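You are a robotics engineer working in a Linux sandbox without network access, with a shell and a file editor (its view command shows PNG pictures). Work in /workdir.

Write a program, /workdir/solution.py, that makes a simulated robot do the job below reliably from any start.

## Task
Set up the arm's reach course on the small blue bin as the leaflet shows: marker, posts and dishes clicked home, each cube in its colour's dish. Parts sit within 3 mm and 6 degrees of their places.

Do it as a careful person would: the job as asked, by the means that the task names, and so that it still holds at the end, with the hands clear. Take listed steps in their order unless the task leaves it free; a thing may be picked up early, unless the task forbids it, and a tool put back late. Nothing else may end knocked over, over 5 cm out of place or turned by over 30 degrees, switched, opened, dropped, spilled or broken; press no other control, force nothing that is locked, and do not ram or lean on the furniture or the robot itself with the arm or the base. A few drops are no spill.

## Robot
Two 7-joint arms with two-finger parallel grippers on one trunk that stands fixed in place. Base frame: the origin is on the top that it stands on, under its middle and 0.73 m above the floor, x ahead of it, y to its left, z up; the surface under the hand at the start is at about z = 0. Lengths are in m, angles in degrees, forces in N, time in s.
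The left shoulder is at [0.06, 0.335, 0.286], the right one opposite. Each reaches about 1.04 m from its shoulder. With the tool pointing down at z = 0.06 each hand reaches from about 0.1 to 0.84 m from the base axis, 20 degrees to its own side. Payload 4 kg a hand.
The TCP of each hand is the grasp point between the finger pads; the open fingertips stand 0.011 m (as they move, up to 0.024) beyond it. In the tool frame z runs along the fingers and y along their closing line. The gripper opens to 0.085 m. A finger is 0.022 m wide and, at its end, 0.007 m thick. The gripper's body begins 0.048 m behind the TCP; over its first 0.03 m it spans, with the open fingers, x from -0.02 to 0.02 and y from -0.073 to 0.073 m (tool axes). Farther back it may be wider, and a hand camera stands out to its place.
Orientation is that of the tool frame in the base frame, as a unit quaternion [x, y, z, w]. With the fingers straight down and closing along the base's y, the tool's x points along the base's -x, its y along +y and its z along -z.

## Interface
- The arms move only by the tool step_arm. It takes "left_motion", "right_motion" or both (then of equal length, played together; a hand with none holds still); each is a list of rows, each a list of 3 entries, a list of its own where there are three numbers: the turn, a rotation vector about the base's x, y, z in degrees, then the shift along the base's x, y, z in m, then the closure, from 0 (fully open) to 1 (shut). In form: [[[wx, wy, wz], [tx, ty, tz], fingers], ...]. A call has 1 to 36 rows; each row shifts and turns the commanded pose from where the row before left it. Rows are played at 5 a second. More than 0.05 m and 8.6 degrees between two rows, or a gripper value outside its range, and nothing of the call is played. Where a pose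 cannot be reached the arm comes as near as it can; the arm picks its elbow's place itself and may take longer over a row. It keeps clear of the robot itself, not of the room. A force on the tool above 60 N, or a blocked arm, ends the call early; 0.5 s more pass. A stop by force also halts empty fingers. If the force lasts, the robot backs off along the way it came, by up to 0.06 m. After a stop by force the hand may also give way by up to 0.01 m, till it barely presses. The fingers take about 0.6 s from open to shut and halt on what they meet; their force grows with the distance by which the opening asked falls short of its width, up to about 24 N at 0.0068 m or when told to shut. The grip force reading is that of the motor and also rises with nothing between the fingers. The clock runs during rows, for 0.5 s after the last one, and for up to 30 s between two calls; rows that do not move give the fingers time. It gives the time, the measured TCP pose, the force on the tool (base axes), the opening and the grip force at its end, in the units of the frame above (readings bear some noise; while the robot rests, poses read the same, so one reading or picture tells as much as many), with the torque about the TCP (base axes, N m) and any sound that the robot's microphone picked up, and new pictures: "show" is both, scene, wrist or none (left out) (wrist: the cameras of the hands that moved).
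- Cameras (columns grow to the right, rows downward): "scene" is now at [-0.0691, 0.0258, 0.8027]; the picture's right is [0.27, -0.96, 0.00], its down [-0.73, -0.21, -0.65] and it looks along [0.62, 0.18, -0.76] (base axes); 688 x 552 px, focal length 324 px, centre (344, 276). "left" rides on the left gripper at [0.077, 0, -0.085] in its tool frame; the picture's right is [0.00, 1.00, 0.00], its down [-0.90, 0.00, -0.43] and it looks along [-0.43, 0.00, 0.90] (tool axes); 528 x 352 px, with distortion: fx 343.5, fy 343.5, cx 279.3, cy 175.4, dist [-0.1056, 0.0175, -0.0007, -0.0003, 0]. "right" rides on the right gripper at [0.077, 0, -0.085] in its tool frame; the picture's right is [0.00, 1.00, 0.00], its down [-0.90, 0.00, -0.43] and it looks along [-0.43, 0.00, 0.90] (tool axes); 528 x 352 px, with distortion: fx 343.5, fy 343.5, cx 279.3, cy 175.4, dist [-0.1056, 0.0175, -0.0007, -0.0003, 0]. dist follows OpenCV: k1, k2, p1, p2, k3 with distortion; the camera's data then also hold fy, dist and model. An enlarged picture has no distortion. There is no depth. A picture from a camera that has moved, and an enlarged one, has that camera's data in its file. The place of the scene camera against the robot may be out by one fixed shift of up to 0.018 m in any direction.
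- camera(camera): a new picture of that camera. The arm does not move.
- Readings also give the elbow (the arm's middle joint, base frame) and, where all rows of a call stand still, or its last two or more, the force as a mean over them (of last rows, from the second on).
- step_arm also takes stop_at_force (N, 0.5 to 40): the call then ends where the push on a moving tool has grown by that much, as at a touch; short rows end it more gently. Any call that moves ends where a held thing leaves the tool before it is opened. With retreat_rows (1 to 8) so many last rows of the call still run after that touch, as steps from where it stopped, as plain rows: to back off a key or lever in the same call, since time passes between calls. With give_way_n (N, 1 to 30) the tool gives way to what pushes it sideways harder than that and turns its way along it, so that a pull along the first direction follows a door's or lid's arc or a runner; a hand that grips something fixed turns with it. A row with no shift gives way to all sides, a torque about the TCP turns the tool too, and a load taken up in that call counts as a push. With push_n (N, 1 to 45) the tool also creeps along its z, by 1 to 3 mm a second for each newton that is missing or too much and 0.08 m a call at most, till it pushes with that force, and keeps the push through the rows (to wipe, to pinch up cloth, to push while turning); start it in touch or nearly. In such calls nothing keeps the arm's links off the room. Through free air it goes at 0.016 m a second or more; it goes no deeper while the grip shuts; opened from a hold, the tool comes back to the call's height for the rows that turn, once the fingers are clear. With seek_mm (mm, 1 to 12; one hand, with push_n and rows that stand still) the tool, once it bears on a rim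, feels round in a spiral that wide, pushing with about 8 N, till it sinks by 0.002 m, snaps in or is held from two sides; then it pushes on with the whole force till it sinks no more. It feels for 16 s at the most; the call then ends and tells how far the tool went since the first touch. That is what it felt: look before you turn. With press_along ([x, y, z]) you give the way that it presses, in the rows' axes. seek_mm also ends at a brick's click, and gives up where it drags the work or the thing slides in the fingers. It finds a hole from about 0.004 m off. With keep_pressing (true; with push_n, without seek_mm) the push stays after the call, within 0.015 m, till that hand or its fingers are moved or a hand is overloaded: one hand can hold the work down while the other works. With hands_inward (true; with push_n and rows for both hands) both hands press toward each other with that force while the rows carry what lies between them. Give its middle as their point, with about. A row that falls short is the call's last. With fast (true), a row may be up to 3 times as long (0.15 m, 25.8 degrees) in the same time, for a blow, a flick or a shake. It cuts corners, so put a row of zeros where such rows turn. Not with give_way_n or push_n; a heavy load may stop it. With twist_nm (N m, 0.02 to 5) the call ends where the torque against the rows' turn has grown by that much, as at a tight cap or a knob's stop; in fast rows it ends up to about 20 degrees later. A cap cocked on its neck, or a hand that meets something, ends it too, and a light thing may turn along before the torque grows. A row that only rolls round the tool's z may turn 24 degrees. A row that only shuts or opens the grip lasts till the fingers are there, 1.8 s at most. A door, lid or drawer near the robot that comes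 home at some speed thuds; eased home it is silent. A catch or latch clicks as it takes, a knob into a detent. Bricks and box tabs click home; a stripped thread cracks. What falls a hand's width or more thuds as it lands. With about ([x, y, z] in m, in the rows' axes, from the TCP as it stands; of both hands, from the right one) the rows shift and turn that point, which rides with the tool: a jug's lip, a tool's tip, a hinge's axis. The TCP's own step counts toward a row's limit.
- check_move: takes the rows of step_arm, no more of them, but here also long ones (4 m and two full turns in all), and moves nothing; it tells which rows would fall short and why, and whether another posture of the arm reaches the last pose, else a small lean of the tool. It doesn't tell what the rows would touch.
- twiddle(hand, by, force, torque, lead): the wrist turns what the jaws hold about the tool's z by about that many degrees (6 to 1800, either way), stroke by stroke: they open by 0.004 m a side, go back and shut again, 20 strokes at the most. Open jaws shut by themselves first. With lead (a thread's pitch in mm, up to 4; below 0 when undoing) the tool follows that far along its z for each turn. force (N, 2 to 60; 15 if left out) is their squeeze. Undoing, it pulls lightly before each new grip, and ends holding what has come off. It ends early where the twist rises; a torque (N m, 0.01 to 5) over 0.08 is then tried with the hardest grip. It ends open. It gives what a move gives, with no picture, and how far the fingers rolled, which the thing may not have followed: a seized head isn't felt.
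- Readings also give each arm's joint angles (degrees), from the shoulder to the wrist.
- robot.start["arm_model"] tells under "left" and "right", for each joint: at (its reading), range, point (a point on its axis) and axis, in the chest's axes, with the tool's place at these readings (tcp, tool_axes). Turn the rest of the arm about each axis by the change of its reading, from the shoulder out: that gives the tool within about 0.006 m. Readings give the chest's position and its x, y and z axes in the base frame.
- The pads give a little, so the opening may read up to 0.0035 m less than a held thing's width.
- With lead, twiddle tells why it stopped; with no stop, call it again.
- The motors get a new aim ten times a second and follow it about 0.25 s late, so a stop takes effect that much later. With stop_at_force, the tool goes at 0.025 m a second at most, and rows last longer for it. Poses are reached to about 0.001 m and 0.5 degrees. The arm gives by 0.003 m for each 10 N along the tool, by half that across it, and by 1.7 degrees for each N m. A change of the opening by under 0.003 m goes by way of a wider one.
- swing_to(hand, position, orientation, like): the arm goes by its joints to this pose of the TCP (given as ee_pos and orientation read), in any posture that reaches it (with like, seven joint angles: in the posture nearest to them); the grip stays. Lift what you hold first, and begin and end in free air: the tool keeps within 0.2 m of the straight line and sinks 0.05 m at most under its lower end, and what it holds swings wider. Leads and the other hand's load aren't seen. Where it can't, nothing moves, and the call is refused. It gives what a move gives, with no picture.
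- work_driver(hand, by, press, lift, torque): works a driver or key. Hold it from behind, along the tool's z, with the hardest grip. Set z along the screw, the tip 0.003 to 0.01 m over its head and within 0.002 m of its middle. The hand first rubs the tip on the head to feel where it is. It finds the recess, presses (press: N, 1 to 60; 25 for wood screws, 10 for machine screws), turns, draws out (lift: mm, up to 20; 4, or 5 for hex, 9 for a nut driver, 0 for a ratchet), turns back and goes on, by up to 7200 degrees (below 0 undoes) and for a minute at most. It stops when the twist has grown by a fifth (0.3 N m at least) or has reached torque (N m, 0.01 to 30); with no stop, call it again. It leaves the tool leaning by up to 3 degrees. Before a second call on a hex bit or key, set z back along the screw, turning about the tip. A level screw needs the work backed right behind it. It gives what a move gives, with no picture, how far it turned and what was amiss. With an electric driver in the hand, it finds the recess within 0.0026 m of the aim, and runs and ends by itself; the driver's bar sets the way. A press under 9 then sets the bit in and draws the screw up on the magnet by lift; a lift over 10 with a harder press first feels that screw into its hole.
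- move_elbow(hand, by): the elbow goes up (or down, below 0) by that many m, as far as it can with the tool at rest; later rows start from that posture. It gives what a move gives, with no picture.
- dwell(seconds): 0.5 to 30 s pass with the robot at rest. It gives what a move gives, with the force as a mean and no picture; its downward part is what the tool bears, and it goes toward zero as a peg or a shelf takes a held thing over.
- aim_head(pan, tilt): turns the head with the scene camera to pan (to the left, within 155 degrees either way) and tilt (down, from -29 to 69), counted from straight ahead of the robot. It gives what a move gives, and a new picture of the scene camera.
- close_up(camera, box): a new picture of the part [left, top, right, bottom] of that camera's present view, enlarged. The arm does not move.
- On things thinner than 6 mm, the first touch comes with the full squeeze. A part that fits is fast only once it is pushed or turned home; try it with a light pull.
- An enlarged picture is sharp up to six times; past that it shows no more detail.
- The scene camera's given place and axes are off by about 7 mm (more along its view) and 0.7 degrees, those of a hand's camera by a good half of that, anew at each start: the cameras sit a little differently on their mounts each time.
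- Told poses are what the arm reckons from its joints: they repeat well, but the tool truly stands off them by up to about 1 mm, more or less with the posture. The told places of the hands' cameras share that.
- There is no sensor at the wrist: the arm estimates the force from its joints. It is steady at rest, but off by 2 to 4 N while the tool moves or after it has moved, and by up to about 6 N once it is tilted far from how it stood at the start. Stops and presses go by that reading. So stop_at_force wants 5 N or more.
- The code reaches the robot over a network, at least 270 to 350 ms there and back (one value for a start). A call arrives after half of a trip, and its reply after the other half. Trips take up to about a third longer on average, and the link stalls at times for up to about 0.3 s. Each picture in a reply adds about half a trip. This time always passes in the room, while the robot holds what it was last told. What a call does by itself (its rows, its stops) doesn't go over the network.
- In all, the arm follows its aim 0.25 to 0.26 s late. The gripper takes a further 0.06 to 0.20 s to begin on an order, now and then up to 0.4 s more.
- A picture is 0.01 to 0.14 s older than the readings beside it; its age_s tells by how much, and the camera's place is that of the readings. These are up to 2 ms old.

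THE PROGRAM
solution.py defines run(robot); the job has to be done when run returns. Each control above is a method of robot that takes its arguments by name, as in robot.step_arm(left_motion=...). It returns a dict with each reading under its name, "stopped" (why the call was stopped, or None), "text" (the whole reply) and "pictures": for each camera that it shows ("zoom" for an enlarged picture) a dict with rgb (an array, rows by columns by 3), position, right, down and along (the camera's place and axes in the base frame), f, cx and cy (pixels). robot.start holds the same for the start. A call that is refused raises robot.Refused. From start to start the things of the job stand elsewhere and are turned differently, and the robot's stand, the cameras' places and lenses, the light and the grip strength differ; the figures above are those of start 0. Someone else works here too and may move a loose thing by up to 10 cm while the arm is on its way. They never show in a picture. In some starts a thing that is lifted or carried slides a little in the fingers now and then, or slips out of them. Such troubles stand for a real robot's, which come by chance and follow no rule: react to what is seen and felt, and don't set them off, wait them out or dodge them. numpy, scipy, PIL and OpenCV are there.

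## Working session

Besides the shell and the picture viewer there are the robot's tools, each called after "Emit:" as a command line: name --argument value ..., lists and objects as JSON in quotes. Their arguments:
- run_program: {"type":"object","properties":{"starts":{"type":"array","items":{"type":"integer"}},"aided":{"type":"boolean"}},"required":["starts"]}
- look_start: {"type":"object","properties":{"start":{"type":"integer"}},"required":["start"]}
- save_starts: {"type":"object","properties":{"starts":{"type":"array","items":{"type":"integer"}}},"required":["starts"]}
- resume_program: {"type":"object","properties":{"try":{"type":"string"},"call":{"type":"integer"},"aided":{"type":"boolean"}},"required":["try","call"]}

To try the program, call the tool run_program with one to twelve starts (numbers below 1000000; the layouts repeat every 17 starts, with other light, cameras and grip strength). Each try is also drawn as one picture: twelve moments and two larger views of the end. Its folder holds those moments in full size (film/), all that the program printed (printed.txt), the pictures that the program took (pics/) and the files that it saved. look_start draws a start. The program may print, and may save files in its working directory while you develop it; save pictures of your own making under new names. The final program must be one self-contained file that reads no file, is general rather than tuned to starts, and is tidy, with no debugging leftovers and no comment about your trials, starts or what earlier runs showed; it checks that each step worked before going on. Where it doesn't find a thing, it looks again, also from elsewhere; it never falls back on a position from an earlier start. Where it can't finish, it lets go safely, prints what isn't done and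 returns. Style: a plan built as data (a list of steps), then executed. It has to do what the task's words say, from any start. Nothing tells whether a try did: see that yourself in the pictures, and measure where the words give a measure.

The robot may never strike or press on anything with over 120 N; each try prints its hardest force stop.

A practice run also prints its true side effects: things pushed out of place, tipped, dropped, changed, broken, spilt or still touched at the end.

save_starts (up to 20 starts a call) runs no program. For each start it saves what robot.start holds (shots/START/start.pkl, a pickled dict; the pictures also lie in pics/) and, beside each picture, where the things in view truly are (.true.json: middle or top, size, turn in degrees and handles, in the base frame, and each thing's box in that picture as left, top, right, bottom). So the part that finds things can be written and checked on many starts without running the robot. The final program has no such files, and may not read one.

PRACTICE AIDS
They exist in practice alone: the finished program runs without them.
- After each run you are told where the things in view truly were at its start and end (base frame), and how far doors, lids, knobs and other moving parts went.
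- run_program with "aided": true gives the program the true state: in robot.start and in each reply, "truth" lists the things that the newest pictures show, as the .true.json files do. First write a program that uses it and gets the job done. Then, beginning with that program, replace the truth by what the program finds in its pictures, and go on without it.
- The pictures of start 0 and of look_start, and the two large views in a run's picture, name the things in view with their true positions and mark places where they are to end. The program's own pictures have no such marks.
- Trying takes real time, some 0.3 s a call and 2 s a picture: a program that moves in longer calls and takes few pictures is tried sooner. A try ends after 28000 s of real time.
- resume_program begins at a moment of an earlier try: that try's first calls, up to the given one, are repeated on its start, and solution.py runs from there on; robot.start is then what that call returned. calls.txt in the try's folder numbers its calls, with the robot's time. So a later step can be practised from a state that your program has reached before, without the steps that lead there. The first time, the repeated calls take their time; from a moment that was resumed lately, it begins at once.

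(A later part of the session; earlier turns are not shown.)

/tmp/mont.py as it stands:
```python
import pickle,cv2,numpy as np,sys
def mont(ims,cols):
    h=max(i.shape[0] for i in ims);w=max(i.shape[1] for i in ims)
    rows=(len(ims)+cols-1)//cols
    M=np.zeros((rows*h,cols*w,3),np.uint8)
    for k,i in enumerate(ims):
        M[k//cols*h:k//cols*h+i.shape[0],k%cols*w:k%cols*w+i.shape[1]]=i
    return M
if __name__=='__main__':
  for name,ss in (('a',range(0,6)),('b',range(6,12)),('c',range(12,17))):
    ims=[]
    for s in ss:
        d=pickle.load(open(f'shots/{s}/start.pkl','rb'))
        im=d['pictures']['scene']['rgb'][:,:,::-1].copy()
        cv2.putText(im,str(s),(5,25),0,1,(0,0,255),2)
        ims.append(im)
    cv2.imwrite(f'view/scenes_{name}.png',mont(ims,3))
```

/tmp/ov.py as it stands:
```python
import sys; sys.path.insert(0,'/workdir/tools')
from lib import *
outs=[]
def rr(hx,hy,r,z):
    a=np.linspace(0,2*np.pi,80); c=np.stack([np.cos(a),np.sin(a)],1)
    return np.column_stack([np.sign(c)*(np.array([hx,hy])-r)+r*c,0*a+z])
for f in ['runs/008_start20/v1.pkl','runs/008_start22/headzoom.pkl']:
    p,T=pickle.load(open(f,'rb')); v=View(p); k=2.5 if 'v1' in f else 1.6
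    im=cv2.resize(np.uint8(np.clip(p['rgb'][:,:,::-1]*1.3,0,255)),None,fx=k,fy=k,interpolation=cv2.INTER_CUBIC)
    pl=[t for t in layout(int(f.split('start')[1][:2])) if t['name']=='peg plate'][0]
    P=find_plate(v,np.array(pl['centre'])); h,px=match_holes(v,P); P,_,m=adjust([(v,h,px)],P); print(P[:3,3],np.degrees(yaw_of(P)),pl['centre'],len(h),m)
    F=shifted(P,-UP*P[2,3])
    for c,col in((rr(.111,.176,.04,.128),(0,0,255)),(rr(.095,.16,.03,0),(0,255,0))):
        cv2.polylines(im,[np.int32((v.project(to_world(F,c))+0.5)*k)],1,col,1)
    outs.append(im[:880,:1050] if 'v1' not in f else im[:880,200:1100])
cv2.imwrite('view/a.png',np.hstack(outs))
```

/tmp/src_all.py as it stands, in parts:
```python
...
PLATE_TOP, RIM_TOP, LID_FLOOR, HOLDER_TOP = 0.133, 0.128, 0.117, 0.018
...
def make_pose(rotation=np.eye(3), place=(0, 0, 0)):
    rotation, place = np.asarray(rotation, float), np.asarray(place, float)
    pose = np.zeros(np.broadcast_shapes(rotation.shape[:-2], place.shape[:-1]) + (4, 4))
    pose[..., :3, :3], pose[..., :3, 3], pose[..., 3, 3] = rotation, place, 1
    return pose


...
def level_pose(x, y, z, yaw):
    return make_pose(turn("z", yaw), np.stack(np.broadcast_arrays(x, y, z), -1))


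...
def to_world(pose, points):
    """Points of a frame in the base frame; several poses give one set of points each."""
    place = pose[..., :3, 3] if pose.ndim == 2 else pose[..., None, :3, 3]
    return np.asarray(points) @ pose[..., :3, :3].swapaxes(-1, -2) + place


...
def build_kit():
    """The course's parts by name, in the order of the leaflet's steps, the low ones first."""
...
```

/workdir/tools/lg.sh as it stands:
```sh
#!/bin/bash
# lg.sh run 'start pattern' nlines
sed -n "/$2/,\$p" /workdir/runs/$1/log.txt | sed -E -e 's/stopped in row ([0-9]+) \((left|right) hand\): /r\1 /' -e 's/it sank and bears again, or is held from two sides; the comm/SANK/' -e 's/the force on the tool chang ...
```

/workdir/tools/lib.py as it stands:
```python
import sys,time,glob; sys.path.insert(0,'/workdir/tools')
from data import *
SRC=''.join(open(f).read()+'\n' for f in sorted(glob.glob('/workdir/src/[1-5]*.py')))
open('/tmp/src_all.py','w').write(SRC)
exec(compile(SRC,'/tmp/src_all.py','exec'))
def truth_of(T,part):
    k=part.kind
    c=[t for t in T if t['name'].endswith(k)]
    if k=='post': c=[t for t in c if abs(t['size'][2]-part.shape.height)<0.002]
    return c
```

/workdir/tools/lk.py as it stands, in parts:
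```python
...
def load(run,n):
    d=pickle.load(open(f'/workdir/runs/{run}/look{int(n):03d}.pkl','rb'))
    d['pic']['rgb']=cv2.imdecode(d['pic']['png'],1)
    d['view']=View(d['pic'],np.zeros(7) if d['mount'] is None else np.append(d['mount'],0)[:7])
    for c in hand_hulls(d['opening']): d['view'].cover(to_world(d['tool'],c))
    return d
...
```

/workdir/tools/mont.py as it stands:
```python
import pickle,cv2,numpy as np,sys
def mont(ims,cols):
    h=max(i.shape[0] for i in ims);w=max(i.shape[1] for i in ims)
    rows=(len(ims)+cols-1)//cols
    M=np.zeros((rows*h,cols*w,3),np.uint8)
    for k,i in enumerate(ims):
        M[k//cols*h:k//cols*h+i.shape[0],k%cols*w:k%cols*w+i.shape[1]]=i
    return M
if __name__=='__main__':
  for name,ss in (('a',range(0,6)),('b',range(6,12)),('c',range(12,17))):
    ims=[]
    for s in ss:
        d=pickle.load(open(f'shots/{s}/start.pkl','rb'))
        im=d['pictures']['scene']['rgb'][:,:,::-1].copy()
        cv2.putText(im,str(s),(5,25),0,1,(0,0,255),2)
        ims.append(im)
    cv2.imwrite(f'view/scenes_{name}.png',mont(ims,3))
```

```bash
cd /workdir && for r in 011_start35 013_start30 013_start42; do grep -B4 -A1 "slipped" runs/$r/log.txt | cut -c1-150; t=$(grep slipped runs/$r/log.txt | awk '{print $1}'); awk -v t=$t '$2>t-12 && $2<t+0.5' runs/$r/calls.txt | tr '\n' ';'; echo; done; tools/lg.sh 013_start30 'pink dish slipped' 12; tools/lg.sh 013_start54 'put in the orange post' 30
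```

```text
 639.1    closed 0.0524 20.7 [-1.2, 0.4, 0.5]
 639.1   look092 #311
 639.1    noted [0.83, 0.82] [0.5, 0.3, 0.0] true-est(part axes)[-1.6, 0.3, -0.0] tilt0.0/1
 644.7    LOST pink dish score0.94
 644.7 !! SETBACK the pink dish slipped out of the fingers
 647.4   look093 #315
307 634.8 s step_arm;308 635.1 s camera;309 637.2 s step_arm;310 639.1 s step_arm;311 639.5 s camera;312 642.1 s step_arm;313 644.7 s swing_to;
 452.8    closed 0.0525 30.9 [0.0, -0.6, -0.4]
 452.8   look070 #217
 452.8    noted [0.94] [-0.4, 0.1, 0.0] true-est(part axes)[0.1, -0.1, 0.0] tilt0.0/0
 458.5    LOST pink dish score0.97
 458.5 !! SETBACK the pink dish slipped out of the fingers
 464.5   look071 #223
213 448.4 s step_arm;214 448.9 s camera;215 451.1 s step_arm;216 452.8 s step_arm;217 453.2 s camera;218 455.9 s step_arm;219 458.5 s swing_to;
 100.4    closed 0.0315 26.5 [0.7, 1.3, 1.4]
 100.4   look012 #36
 100.4    noted [0.67, 0.7] [0.0, -1.2, -0.0] true-est(part axes)[-0.2, 1.5, -0.0] tilt0.0/1
 105.9    LOST start marker score0.90
 105.9 !! SETBACK the start marker slipped out of the fingers
 111.5   look013 #42
32 96.1 s step_arm;33 96.4 s camera;34 98.5 s step_arm;35 100.4 s step_arm;36 100.7 s camera;37 103.3 s step_arm;38 105.9 s swing_to;
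 458.5 !! SETBACK the pink dish slipped out of the fingers
[071][072][073][074][075][076][077][078][079][080][081][082][083][084][085][086][087][088] 557.0 calibrated right [-2.1,1.4,3.3] [-0.42 -0.11  0.01] sag 0.5 plate [0.5899 0.22
[089][090][091][092][093][094][095][096][097][098] 609.2 !! SETBACK the pink dish was not found
[099][100][101][102][103][104][105][106][107][108][109][110][111][112][113][114][115][116][117][118][119][120][121] 749.2 !! SETBACK the pink dish was not found
[122][123][124][125][126][127][128][129][130][131][132][133][134][135][136][137][138][139][140][141][142][143][144] 875.8 !! SETBACK the pink dish was not found
[145][146][147][148][149][150][151][152][153][154][155][156][157][158][159][160][161][162][163][164][165][166][167]1010.1 !! SETBACK the pink dish was not found
1010.1 == put in the yellow cube #443 cpu62
1010.1  move yellow cube left lean-10 cost1.5 spare16 
[168]1023.2    aim ok s1.00 at[0.667,0.376,0.016] err[-0.2,0.4,-0.5] tilt0.0/0 dyaw-0 moved [0.5,0.7,0.0]
[169]1028.0    aim ok s1.00 at[0.667,0.376,0.016] err[0.5,-0.0,-0.5] tilt0.0/0 dyaw-0 moved [0.6,-0.4,0.0]
1032.0    closed 0.0313 30.8 [-0.3,-1.0,1.0]
[170]1032.0    noted [0.98] [0.3,0.2,0.0] t-e[0.3,0.1,0.5] tilt0.0/0
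 203.6 == put in the orange post #91 cpu17
 203.6  move orange post left lean0 cost0.3 spare16 
[030] 208.4    aim ok s0.97 at[0.179,-0.109,0.045] err[-2.3,0.3,0.0] tilt0.0/0 moved [-0.2,-1.0,0.0]
[031] 213.1    aim ok s0.97 at[0.178,-0.109,0.045] err[-2.7,0.3,0.0] tilt0.0/0 moved [-0.4,-0.0,0.0]
 217.0    closed 0.0147 34.6 [0.3,0.4,0.4]
[032] 217.0    noted [0.68,0.7] [-0.5,2.7,-0.0] t-e[1.4,-3.0,-0.0] tilt0.0/1
[033] 222.1    plate True 10 [0.0,0.6,0.0] 0.08 z0.1330
[034] 226.8    plate True 8 [-0.9,-0.3,0.0] 0.02 z0.1330
 231.2    pushed 17 - before [-0.5,0.5] vs landing [-0.3,-0.1,11.9] 
[035] 231.2    slide [0.8,0.79] slid0.3 t-e[1.1,-2.9,0.1] tilt0.2/1
 235.4    pushed 17 - before [-0.2,0.5] vs landing [-0.0,-1.5,11.9] 
[036] 235.4    slide [0.84,0.66] slid0.6 t-e[1.7,-2.7,0.1] tilt0.3/2
 239.5    pushed 17 - before [-0.1,0.2] vs landing [-0.2,2.0,11.7] 
[037] 239.5    slide [0.68,0.69] slid0.0 t-e[1.0,-3.2,0.3] tilt0.3/2
 243.6    pushed 17 - before [0.0,0.0] vs landing [-1.0,-1.7,11.9] 
[038] 243.6    slide [0.74,0.72] slid0.0 t-e[1.7,-2.9,0.1] tilt0.1/2
 247.7    pushed 17 - before [-0.5,0.1] vs landing [1.1,-0.9,11.8] 
[039] 247.7    slide [0.75,0.74] slid0.0 t-e[1.0,-2.5,0.2] tilt0.0/3
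 251.9    pushed 17 - before [0.2,0.8] vs landing [-1.1,0.6,11.8] 
[040] 251.9    slide [0.76,0.76] slid0.2 t-e[1.4,-2.9,0.2] tilt0.0/3
 256.2    pushed 17 - before [-0.6,0.4] vs landing [0.6,1.4,11.9] 
[041] 256.2    slide [0.78,0.76] slid0.1 t-e[0.9,-2.3,0.1] tilt0.3/3
 260.1    pushed 17 - before [0.6,-0.2] vs landing [-0.1,-2.2,11.7] 
[042] 260.1    slide [0.71,0.71] slid0.2 t-e[1.4,-2.7,0.3] tilt0.3/3
 264.3    pushed 17 - before [-0.6,0.2] vs landing [1.6,-1.8,11.7] 
[043] 264.3    slide [0.76,0.76] slid0.3 t-e[1.1,-2.3,0.3] tilt0.3/4
 268.4    pushed 17 - before [0.5,0.4] vs landing [-1.4,1.7,11.8] 
[044] 268.4    slide [0.66,0.65] slid0.0 t-e[1.4,-3.0,0.2] tilt0.3/4
 272.4    pushed 17 - before [-0.5,0.1] vs landing [-0.3,2.2,11.9] 
[045] 272.4    slide [0.71,0.72] slid0.5 t-e[0.9,-3.1,0.1] tilt0.3/4
```

```bash
cd /workdir && OMP_NUM_THREADS=1 python3 tools/lk.py /tmp/a.png 3 1 013_start31 14 15 35 013_start30 70 71 174; grep -n "look06[5-9]\|look07[0-2]\|look17[3-5]" runs/013_start30/log.txt | tr '\n' ' '
```

```text
165: 421.6   look065 #200 168: 426.1   look066 #203 172: 438.4   look067 #209 177: 443.6   look068 #212 179: 448.4   look069 #214 182: 452.8   look070 #217 186: 464.5   look071 #223 187: 467.7   look072 #225 303:1054.9   look173 #464 308:1060.9   look174 #467 312:1072.7   look175 #473 
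```

View /tmp/a.png

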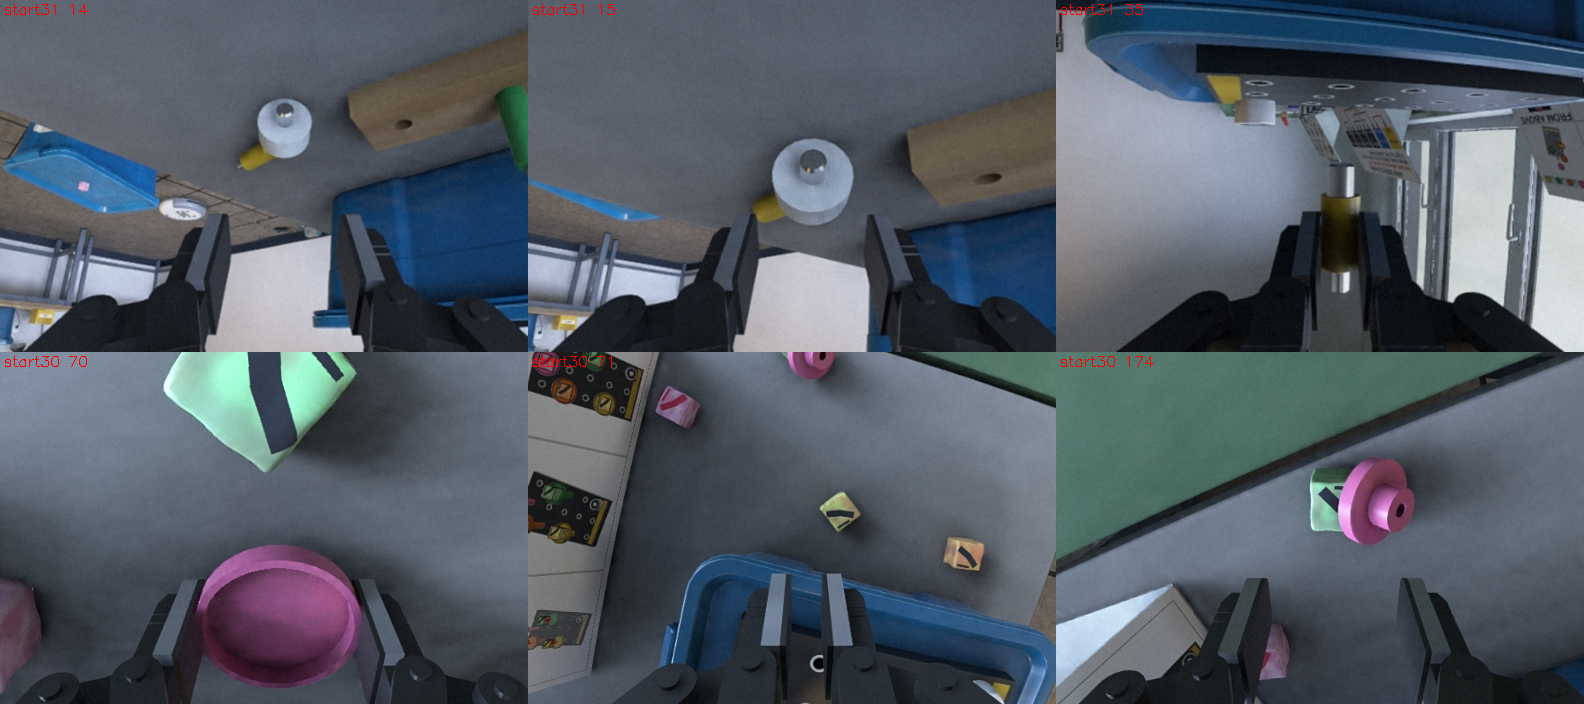

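```bash
cd /workdir && grep -h calibrated runs/013*/log.txt | cut -c1-140; tools/lg.sh 013_start54 'put in the green cube' 80 165 | grep -v "closed\|plate True"; OMP_NUM_THREADS=1 python3 tools/ov.py /tmp/a.png 013_start54 32 33 013_start42 12
```

```text
  56.5 calibrated left [-1.0, -3.1, 5.0] [-0.46  0.56 -0.43] sag 0.2 plate [0.59   0.2293 0.133 ] 45.39
 557.0 calibrated right [-2.1, 1.4, 3.3] [-0.42 -0.11  0.01] sag 0.5 plate [0.5899 0.2281 0.133 ] 45.26
  60.0 calibrated left [-0.9, 1.9, 0.5] [ 0.26 -0.13 -0.48] sag 0.9 plate [0.5903 0.2294 0.133 ] 45.02
  59.4 calibrated left [0.1, 1.5, -2.4] [-0.72  0.08  0.07] sag 1.0 plate [0.5896 0.2298 0.133 ] 44.71
  69.3 calibrated left [2.3, -1.6, -4.4] [ 0.2  -0.38 -0.35] sag 0.9 plate [0.2541 0.0803 0.133 ] 90.46
 592.4 == put in the green cube #314 cpu32
 592.4  move green cube left lean-21 cost5.0 spare20 SIDE [ 0.06 -0.17  0.04]
[096] 634.5    aim ok s1.00 at[0.02,0.137,0.016] err[0.1,1.3,-0.5] tilt0.0/0 dyaw0 moved [-3.6,0.1,0.0]
[097] 639.1    aim ok s1.00 at[0.017,0.136,0.016] err[-2.9,0.1,-0.5] tilt0.0/0 dyaw-0 moved [-2.9,-1.3,0.0]
 676.6  move green cube left lean0 cost0.5 spare16 
[098] 680.9    aim ok s0.96 at[0.047,-0.181,0.015] err[-0.4,-0.6,-1.4] tilt0.1/0 dyaw-1 moved [-7.7,-5.8,0.0]
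[099] 685.3    aim ok s0.98 at[0.047,-0.181,0.015] err[-0.1,-1.0,-1.4] tilt0.1/0 dyaw1 moved [0.3,-0.4,0.0]
[100] 689.0    noted [0.85,0.89] [0.3,0.8,0.0] t-e[-1.9,-0.2,1.4] tilt0.1/0
 698.1    base green dish True [0.9,0.9] [0.7,0.5] at[0.26,0.116,0.187] err[-0.9,0.2,-0.0] tilt0.5/1
 708.6    pushed 6 - before [0.2,0.3] vs landing [0.1,0.1,-0.3] 
 712.1    sits green cube True [0.97] [1.7,0.3] at[0.26,0.118,0.208] err[-0.3,-0.3,-0.0] tilt0.0/0 dyaw-0
 712.1 == put in the orange cube #351 cpu161
 712.1  move orange cube left lean-20 cost1.8 spare16 
[104] 723.8    aim ok s0.98 at[0.29,0.336,0.016] err[-1.5,-0.9,-0.5] tilt0.0/0 dyaw0 moved [0.3,-1.0,0.0]
[105] 728.2    aim ok s0.98 at[0.29,0.336,0.016] err[-1.9,-1.4,-0.5] tilt0.0/0 dyaw-0 moved [-0.4,-0.5,0.0]
[106] 732.1    noted [0.79,0.79] [0.1,1.3,-0.0] t-e[-1.2,-1.5,0.5] tilt0.0/0
 741.5    swing posture differs [ 86.   1.  -0. 103.  20.  76.  88.] [ 66.   2. -20. 102.  21.  77.  88.]
 741.5    base orange dish True [0.83,0.82] [1.6,0.6] at[0.215,0.026,0.201] err[-1.3,0.2,-0.0] tilt0.6/1
 752.0    pushed 6 - before [-0.2,-0.6] vs landing [-0.1,-0.5,0.4] 
 755.0    pushed 6 SNAP before [0.0,0.0] vs landing [0.3,-2.0,0.0] 
 758.6    sits orange cube True [0.85,0.89] [1.0,0.6] at[0.215,0.024,0.222] err[1.0,1.1,-0.0] tilt0.0/0 dyaw1
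 758.6 == put in the pink cube #373 cpu162
 758.6    LOST pink cube score0.94
 758.6 !! SETBACK the pink cube cannot be reached
[110] 766.2  move pink cube left lean42 cost8.2 spare20 SIDE [0.41 0.28 0.04]
[111] 817.9    aim ok s0.97 at[0.089,0.222,0.016] err[-0.8,-1.0,-0.5] tilt0.0/0 dyaw1 moved [1.6,-1.5,0.0]
[112] 822.3    aim ok s0.98 at[0.089,0.222,0.016] err[-0.6,-1.4,-0.5] tilt0.0/0 dyaw1 moved [0.2,-0.4,0.0]
 855.5  move pink cube left lean10 cost0.7 spare16 
[113] 860.4    aim ok s0.95 at[0.398,0.281,0.014] err[-0.7,0.3,-1.9] tilt0.1/0 dyaw0 moved [-7.3,-1.6,0.0]
[114] 864.9    aim ok s0.95 at[0.399,0.281,0.014] err[0.1,0.0,-1.9] tilt0.1/0 dyaw1 moved [0.8,-0.3,0.0]
[115] 868.7    noted [0.83,0.82] [0.1,0.6,0.0] t-e[-0.1,-0.3,1.9] tilt0.1/0
 876.9    base pink dish True [1.0] [0.7,0.5] at[0.168,0.069,0.215] err[-0.8,0.0,-0.0] tilt0.5/0
 887.6    pushed 6 - before [-0.5,-0.4] vs landing [-0.2,-0.8,-0.8] 
 890.4    pushed 6 SNAP before [0.0,0.0] vs landing [0.4,0.6,-0.1] 
 894.2    sits pink cube True [0.97] [0.6,0.7] at[0.168,0.069,0.236] err[-0.8,-0.5,-0.0] tilt0.0/0 dyaw1
 894.2 == inspect the course #415 cpu221
 899.4    sits start marker True [0.93] [0.2,0.7] at[0.351,0.118,0.136] err[-1.7,0.7,-0.0] tilt0.7/0
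 899.4    sits yellow cube True [0.89,0.92] [1.2,1.1] at[0.308,0.026,0.194] err[-0.4,0.6,-0.0] tilt0.0/0 dyaw-1
 899.4    sits green cube True [0.98] [1.6,1.4] at[0.259,0.117,0.208] err[-0.6,0.4,-0.0] tilt0.0/0 dyaw1
 899.4    sits orange cube True [0.79,0.77] [1.3,1.1] at[0.216,0.023,0.222] err[1.5,0.4,-0.0] tilt0.0/0 dyaw-1
 899.4    sits pink cube True [0.89,1.0] [0.8,1.6] at[0.169,0.069,0.236] err[0.1,-0.9,-0.0] tilt0.0/0 dyaw2
 899.4 == take the hand away #417 cpu222
32 0.78 [ 1.2  2.7 -1.4] 0.5
33 0.71 [ 1.3 -0.2 -0.8] 0.8
12 0.71 [ 0.3 -1.4 -1.4] 0.5
```

View /tmp/a.png

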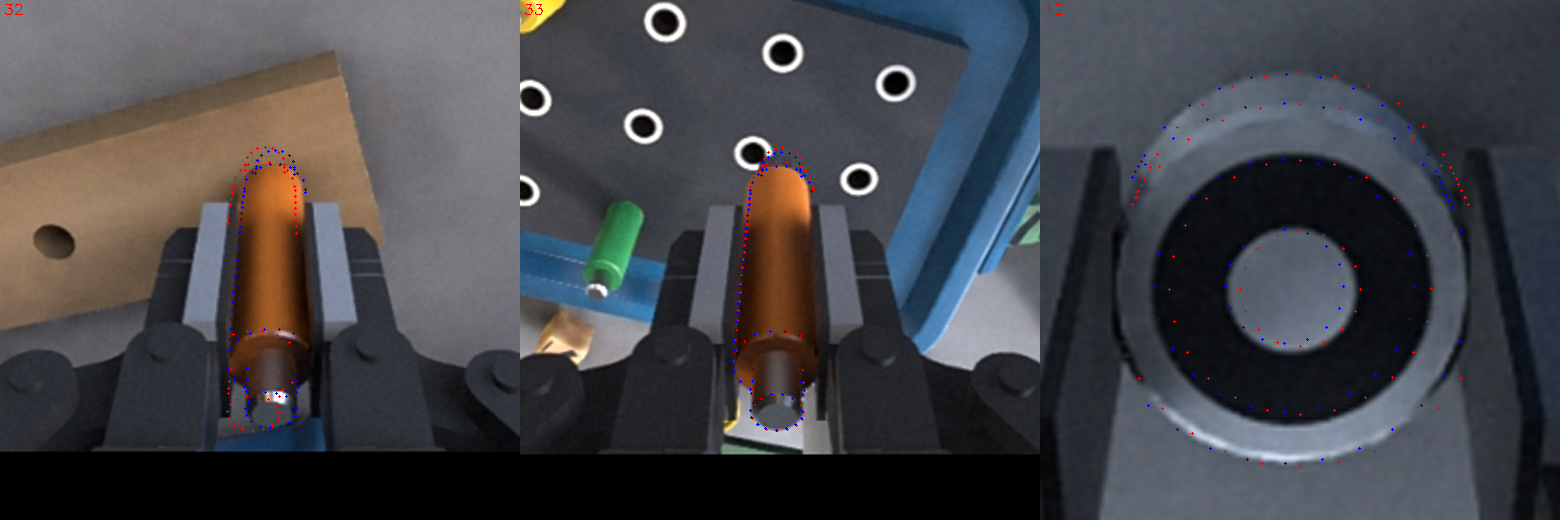

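```bash
cd /workdir && cat > /tmp/t1.py <<'E'
import sys; sys.path.insert(0,'/workdir/tools')
from lk import *
K=build_kit(); part=K['orange post']
for n in list(range(33,42))+[52,53]:
    d=load('013_start54',n); T=d['truth']
    pl=[t for t in T if t['name']=='peg plate']; t=truth_of(T,part)
    if not pl or not t: print(n,'none'); continue
    P=level_pose(*pl[0]['centre'][:2],PLATE_TOP,np.radians(pl[0]['yaw']))@make_pose(place=(0,.003,0))
    hole=to_world(P,part.seat); ax=d['tool'][:3,:2]
    est=to_world(d['plate'],part.seat)
    print(n,'post-hole(tool xy)',((t[0]['centre']-hole)*(1,1,0)@ax*1e3).round(1),'esthole-hole',((est-hole)@ax*1e3).round(1),t[0]['tilt'],d['tool'][:3,0].round(2),pl[0]['centre'])
E
OMP_NUM_THREADS=1 python3 /tmp/t1.py; for r in runs/013* runs/011*; do echo $r $(grep noted $r/log.txt | sed -E 's/.*\] \[([^]]*)\] true.*/\1/' | awk -F, '{printf "%s",$2}'); done;  tools/lg.sh 013_start54 'orange post does not go' 14 165
```

```text
33 post-hole(tool xy) [-1.7 -0.7] esthole-hole [-0.3  1.4] 0 [ 0.28 -0.96 -0.  ] [0.259, 0.08, 0.125]
34 post-hole(tool xy) [-1.4 -1.7] esthole-hole [-0.7  1.1] 1 [ 0.28 -0.96 -0.01] [0.259, 0.08, 0.125]
35 post-hole(tool xy) [-2.7 -1. ] esthole-hole [-1.6  1.7] 1 [ 0.28 -0.96 -0.  ] [0.259, 0.079, 0.125]
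36 post-hole(tool xy) [-1.7 -0.7] esthole-hole [-1.6  1.7] 2 [ 0.28 -0.96 -0.01] [0.259, 0.079, 0.125]
37 post-hole(tool xy) [-4.9 -0.6] esthole-hole [-1.9  2.7] 2 [ 0.28 -0.96 -0.  ] [0.26, 0.079, 0.125]
38 post-hole(tool xy) [-3.2  0.9] esthole-hole [-2.8  2.4] 2 [ 0.28 -0.96 -0.  ] [0.26, 0.078, 0.125]
39 post-hole(tool xy) [-2.7 -1. ] esthole-hole [-2.8  2.4] 3 [ 0.28 -0.96 -0.  ] [0.26, 0.078, 0.125]
40 post-hole(tool xy) [-6.1  0.1] esthole-hole [-3.8  2.1] 3 [ 0.28 -0.96 -0.  ] [0.26, 0.077, 0.125]
41 post-hole(tool xy) [-6.1  0.1] esthole-hole [-4.1  3.1] 3 [ 0.28 -0.96 -0.  ] [0.261, 0.077, 0.125]
52 post-hole(tool xy) [-12.3   3.5] esthole-hole [-9.4  3.6] 5 [ 0.28 -0.96 -0.01] [0.263, 0.072, 0.125]
53 post-hole(tool xy) [-11.9  -1.6] esthole-hole [-9.4  3.6] 4 [ 0.28 -0.96  0.01] [0.263, 0.072, 0.125]
runs/013_start30 0.3 -0.1 0.3 0.7 0.3 0.1 0.6 -0.4 0.1 0.2
runs/013_start31 -0.1 -0.1 -0.1 0.0 1.3 -0.2 0.1 0.4 0.2 0.9
runs/013_start42 -1.2 -0.7 0.7 0.2 0.7 -0.1 -0.6 0.2 0.7 0.0 0.3 -0.4 0.5 -0.4
runs/013_start54 0.4 0.8 1.6 2.7 1.5 1.5 1.4 1.1 1.5 0.9 1.6 0.8 1.3 0.6
runs/011_start0 1.0 -0.1 -0.4 -0.5 -0.2 -0.1 0.6 0.0 0.5 -0.4 0.6 0.2 0.7
runs/011_start35 1.0 0.1 -0.5 -0.4 -0.0 0.0 0.0 0.0 0.0 0.3 0.1 0.1 0.3 -0.5 -0.7
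runs/011_start37
runs/011_start44 0.0 -1.3 -1.3 -0.7 -1.1 -0.8 0.0 0.5 -0.4 -0.8 -0.7 -0.6 -0.2 -0.4 -0.7
 305.3 !! SETBACK the orange post does not go into its seat
 326.3  move orange post left lean-0 cost0.2 spare16 
[054] 329.1    aim ok s0.85 at[0.204,-0.22,0.039] err[-2.5,0.2,0.0] tilt0.0/0 moved [3.7,1.3,0.0]
[055] 333.5    aim ok s0.86 at[0.203,-0.22,0.039] err[-2.7,0.1,0.0] tilt0.0/0 moved [-0.3,-0.1,0.0]
 337.3    closed 0.0147 34.9 [0.3,1.0,2.0]
[056] 337.3    noted [0.72,0.74] [0.7,1.5,-0.0] t-e[0.4,-1.7,0.0] tilt0.0/0
[057] 343.0    plate True 10 [5.2,-7.9,0.0] 0.40 z0.1330
[058] 347.6    plate True 7 [-0.4,-0.4,0.0] 0.02 z0.1330
 353.1    pushed 17 SNAP before [-0.2,0.1] vs landing [0.6,-1.6,-0.0] 
 356.0    pushed 17 SNAP before [0.0,0.0] vs landing [0.1,-0.3,-0.0] 
[059] 359.8    plate True 9 [0.8,-0.0,0.0] -0.40 z0.1330
 359.8    sits orange post True [0.95] [0.4,0.7] at[0.214,0.026,0.16] err[-1.1,-0.4,-0.0] tilt0.7/0
 359.8 == put in the pink post #189 cpu22
 359.8  move pink post left lean0 cost0.3 spare16 
```

```bash
cd /workdir && python3 -c "
import cv2
im=cv2.imread('runs/013_start31/film.png'); print(im.shape); c=im[600:,:]; cv2.imwrite('/tmp/a.png',cv2.resize(c,None,fx=1.25,fy=1.25,interpolation=cv2.INTER_CUBIC))"; ls runs/013_start31/film; ls start0/pics; python3 -c "
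import json;d=json.load(open('/workdir/shots/0/pics/000_scene.true.json'));print(type(d), list(d)[:5] if isinstance(d,dict) else [ (t['name'],list(t)) for t in d][:40:6])"
```

```text
(1000, 1280, 3)
00_0s.png
01_33s.png
02_55s.png
03_97s.png
04_147s.png
05_210s.png
06_269s.png
07_378s.png
08_525s.png
09_685s.png
10_760s.png
11_871s.png
000_left.json
000_left.png
000_right.json
000_right.png
000_scene.json
000_scene.png
<class 'dict'> ['time_s', 'things']
```

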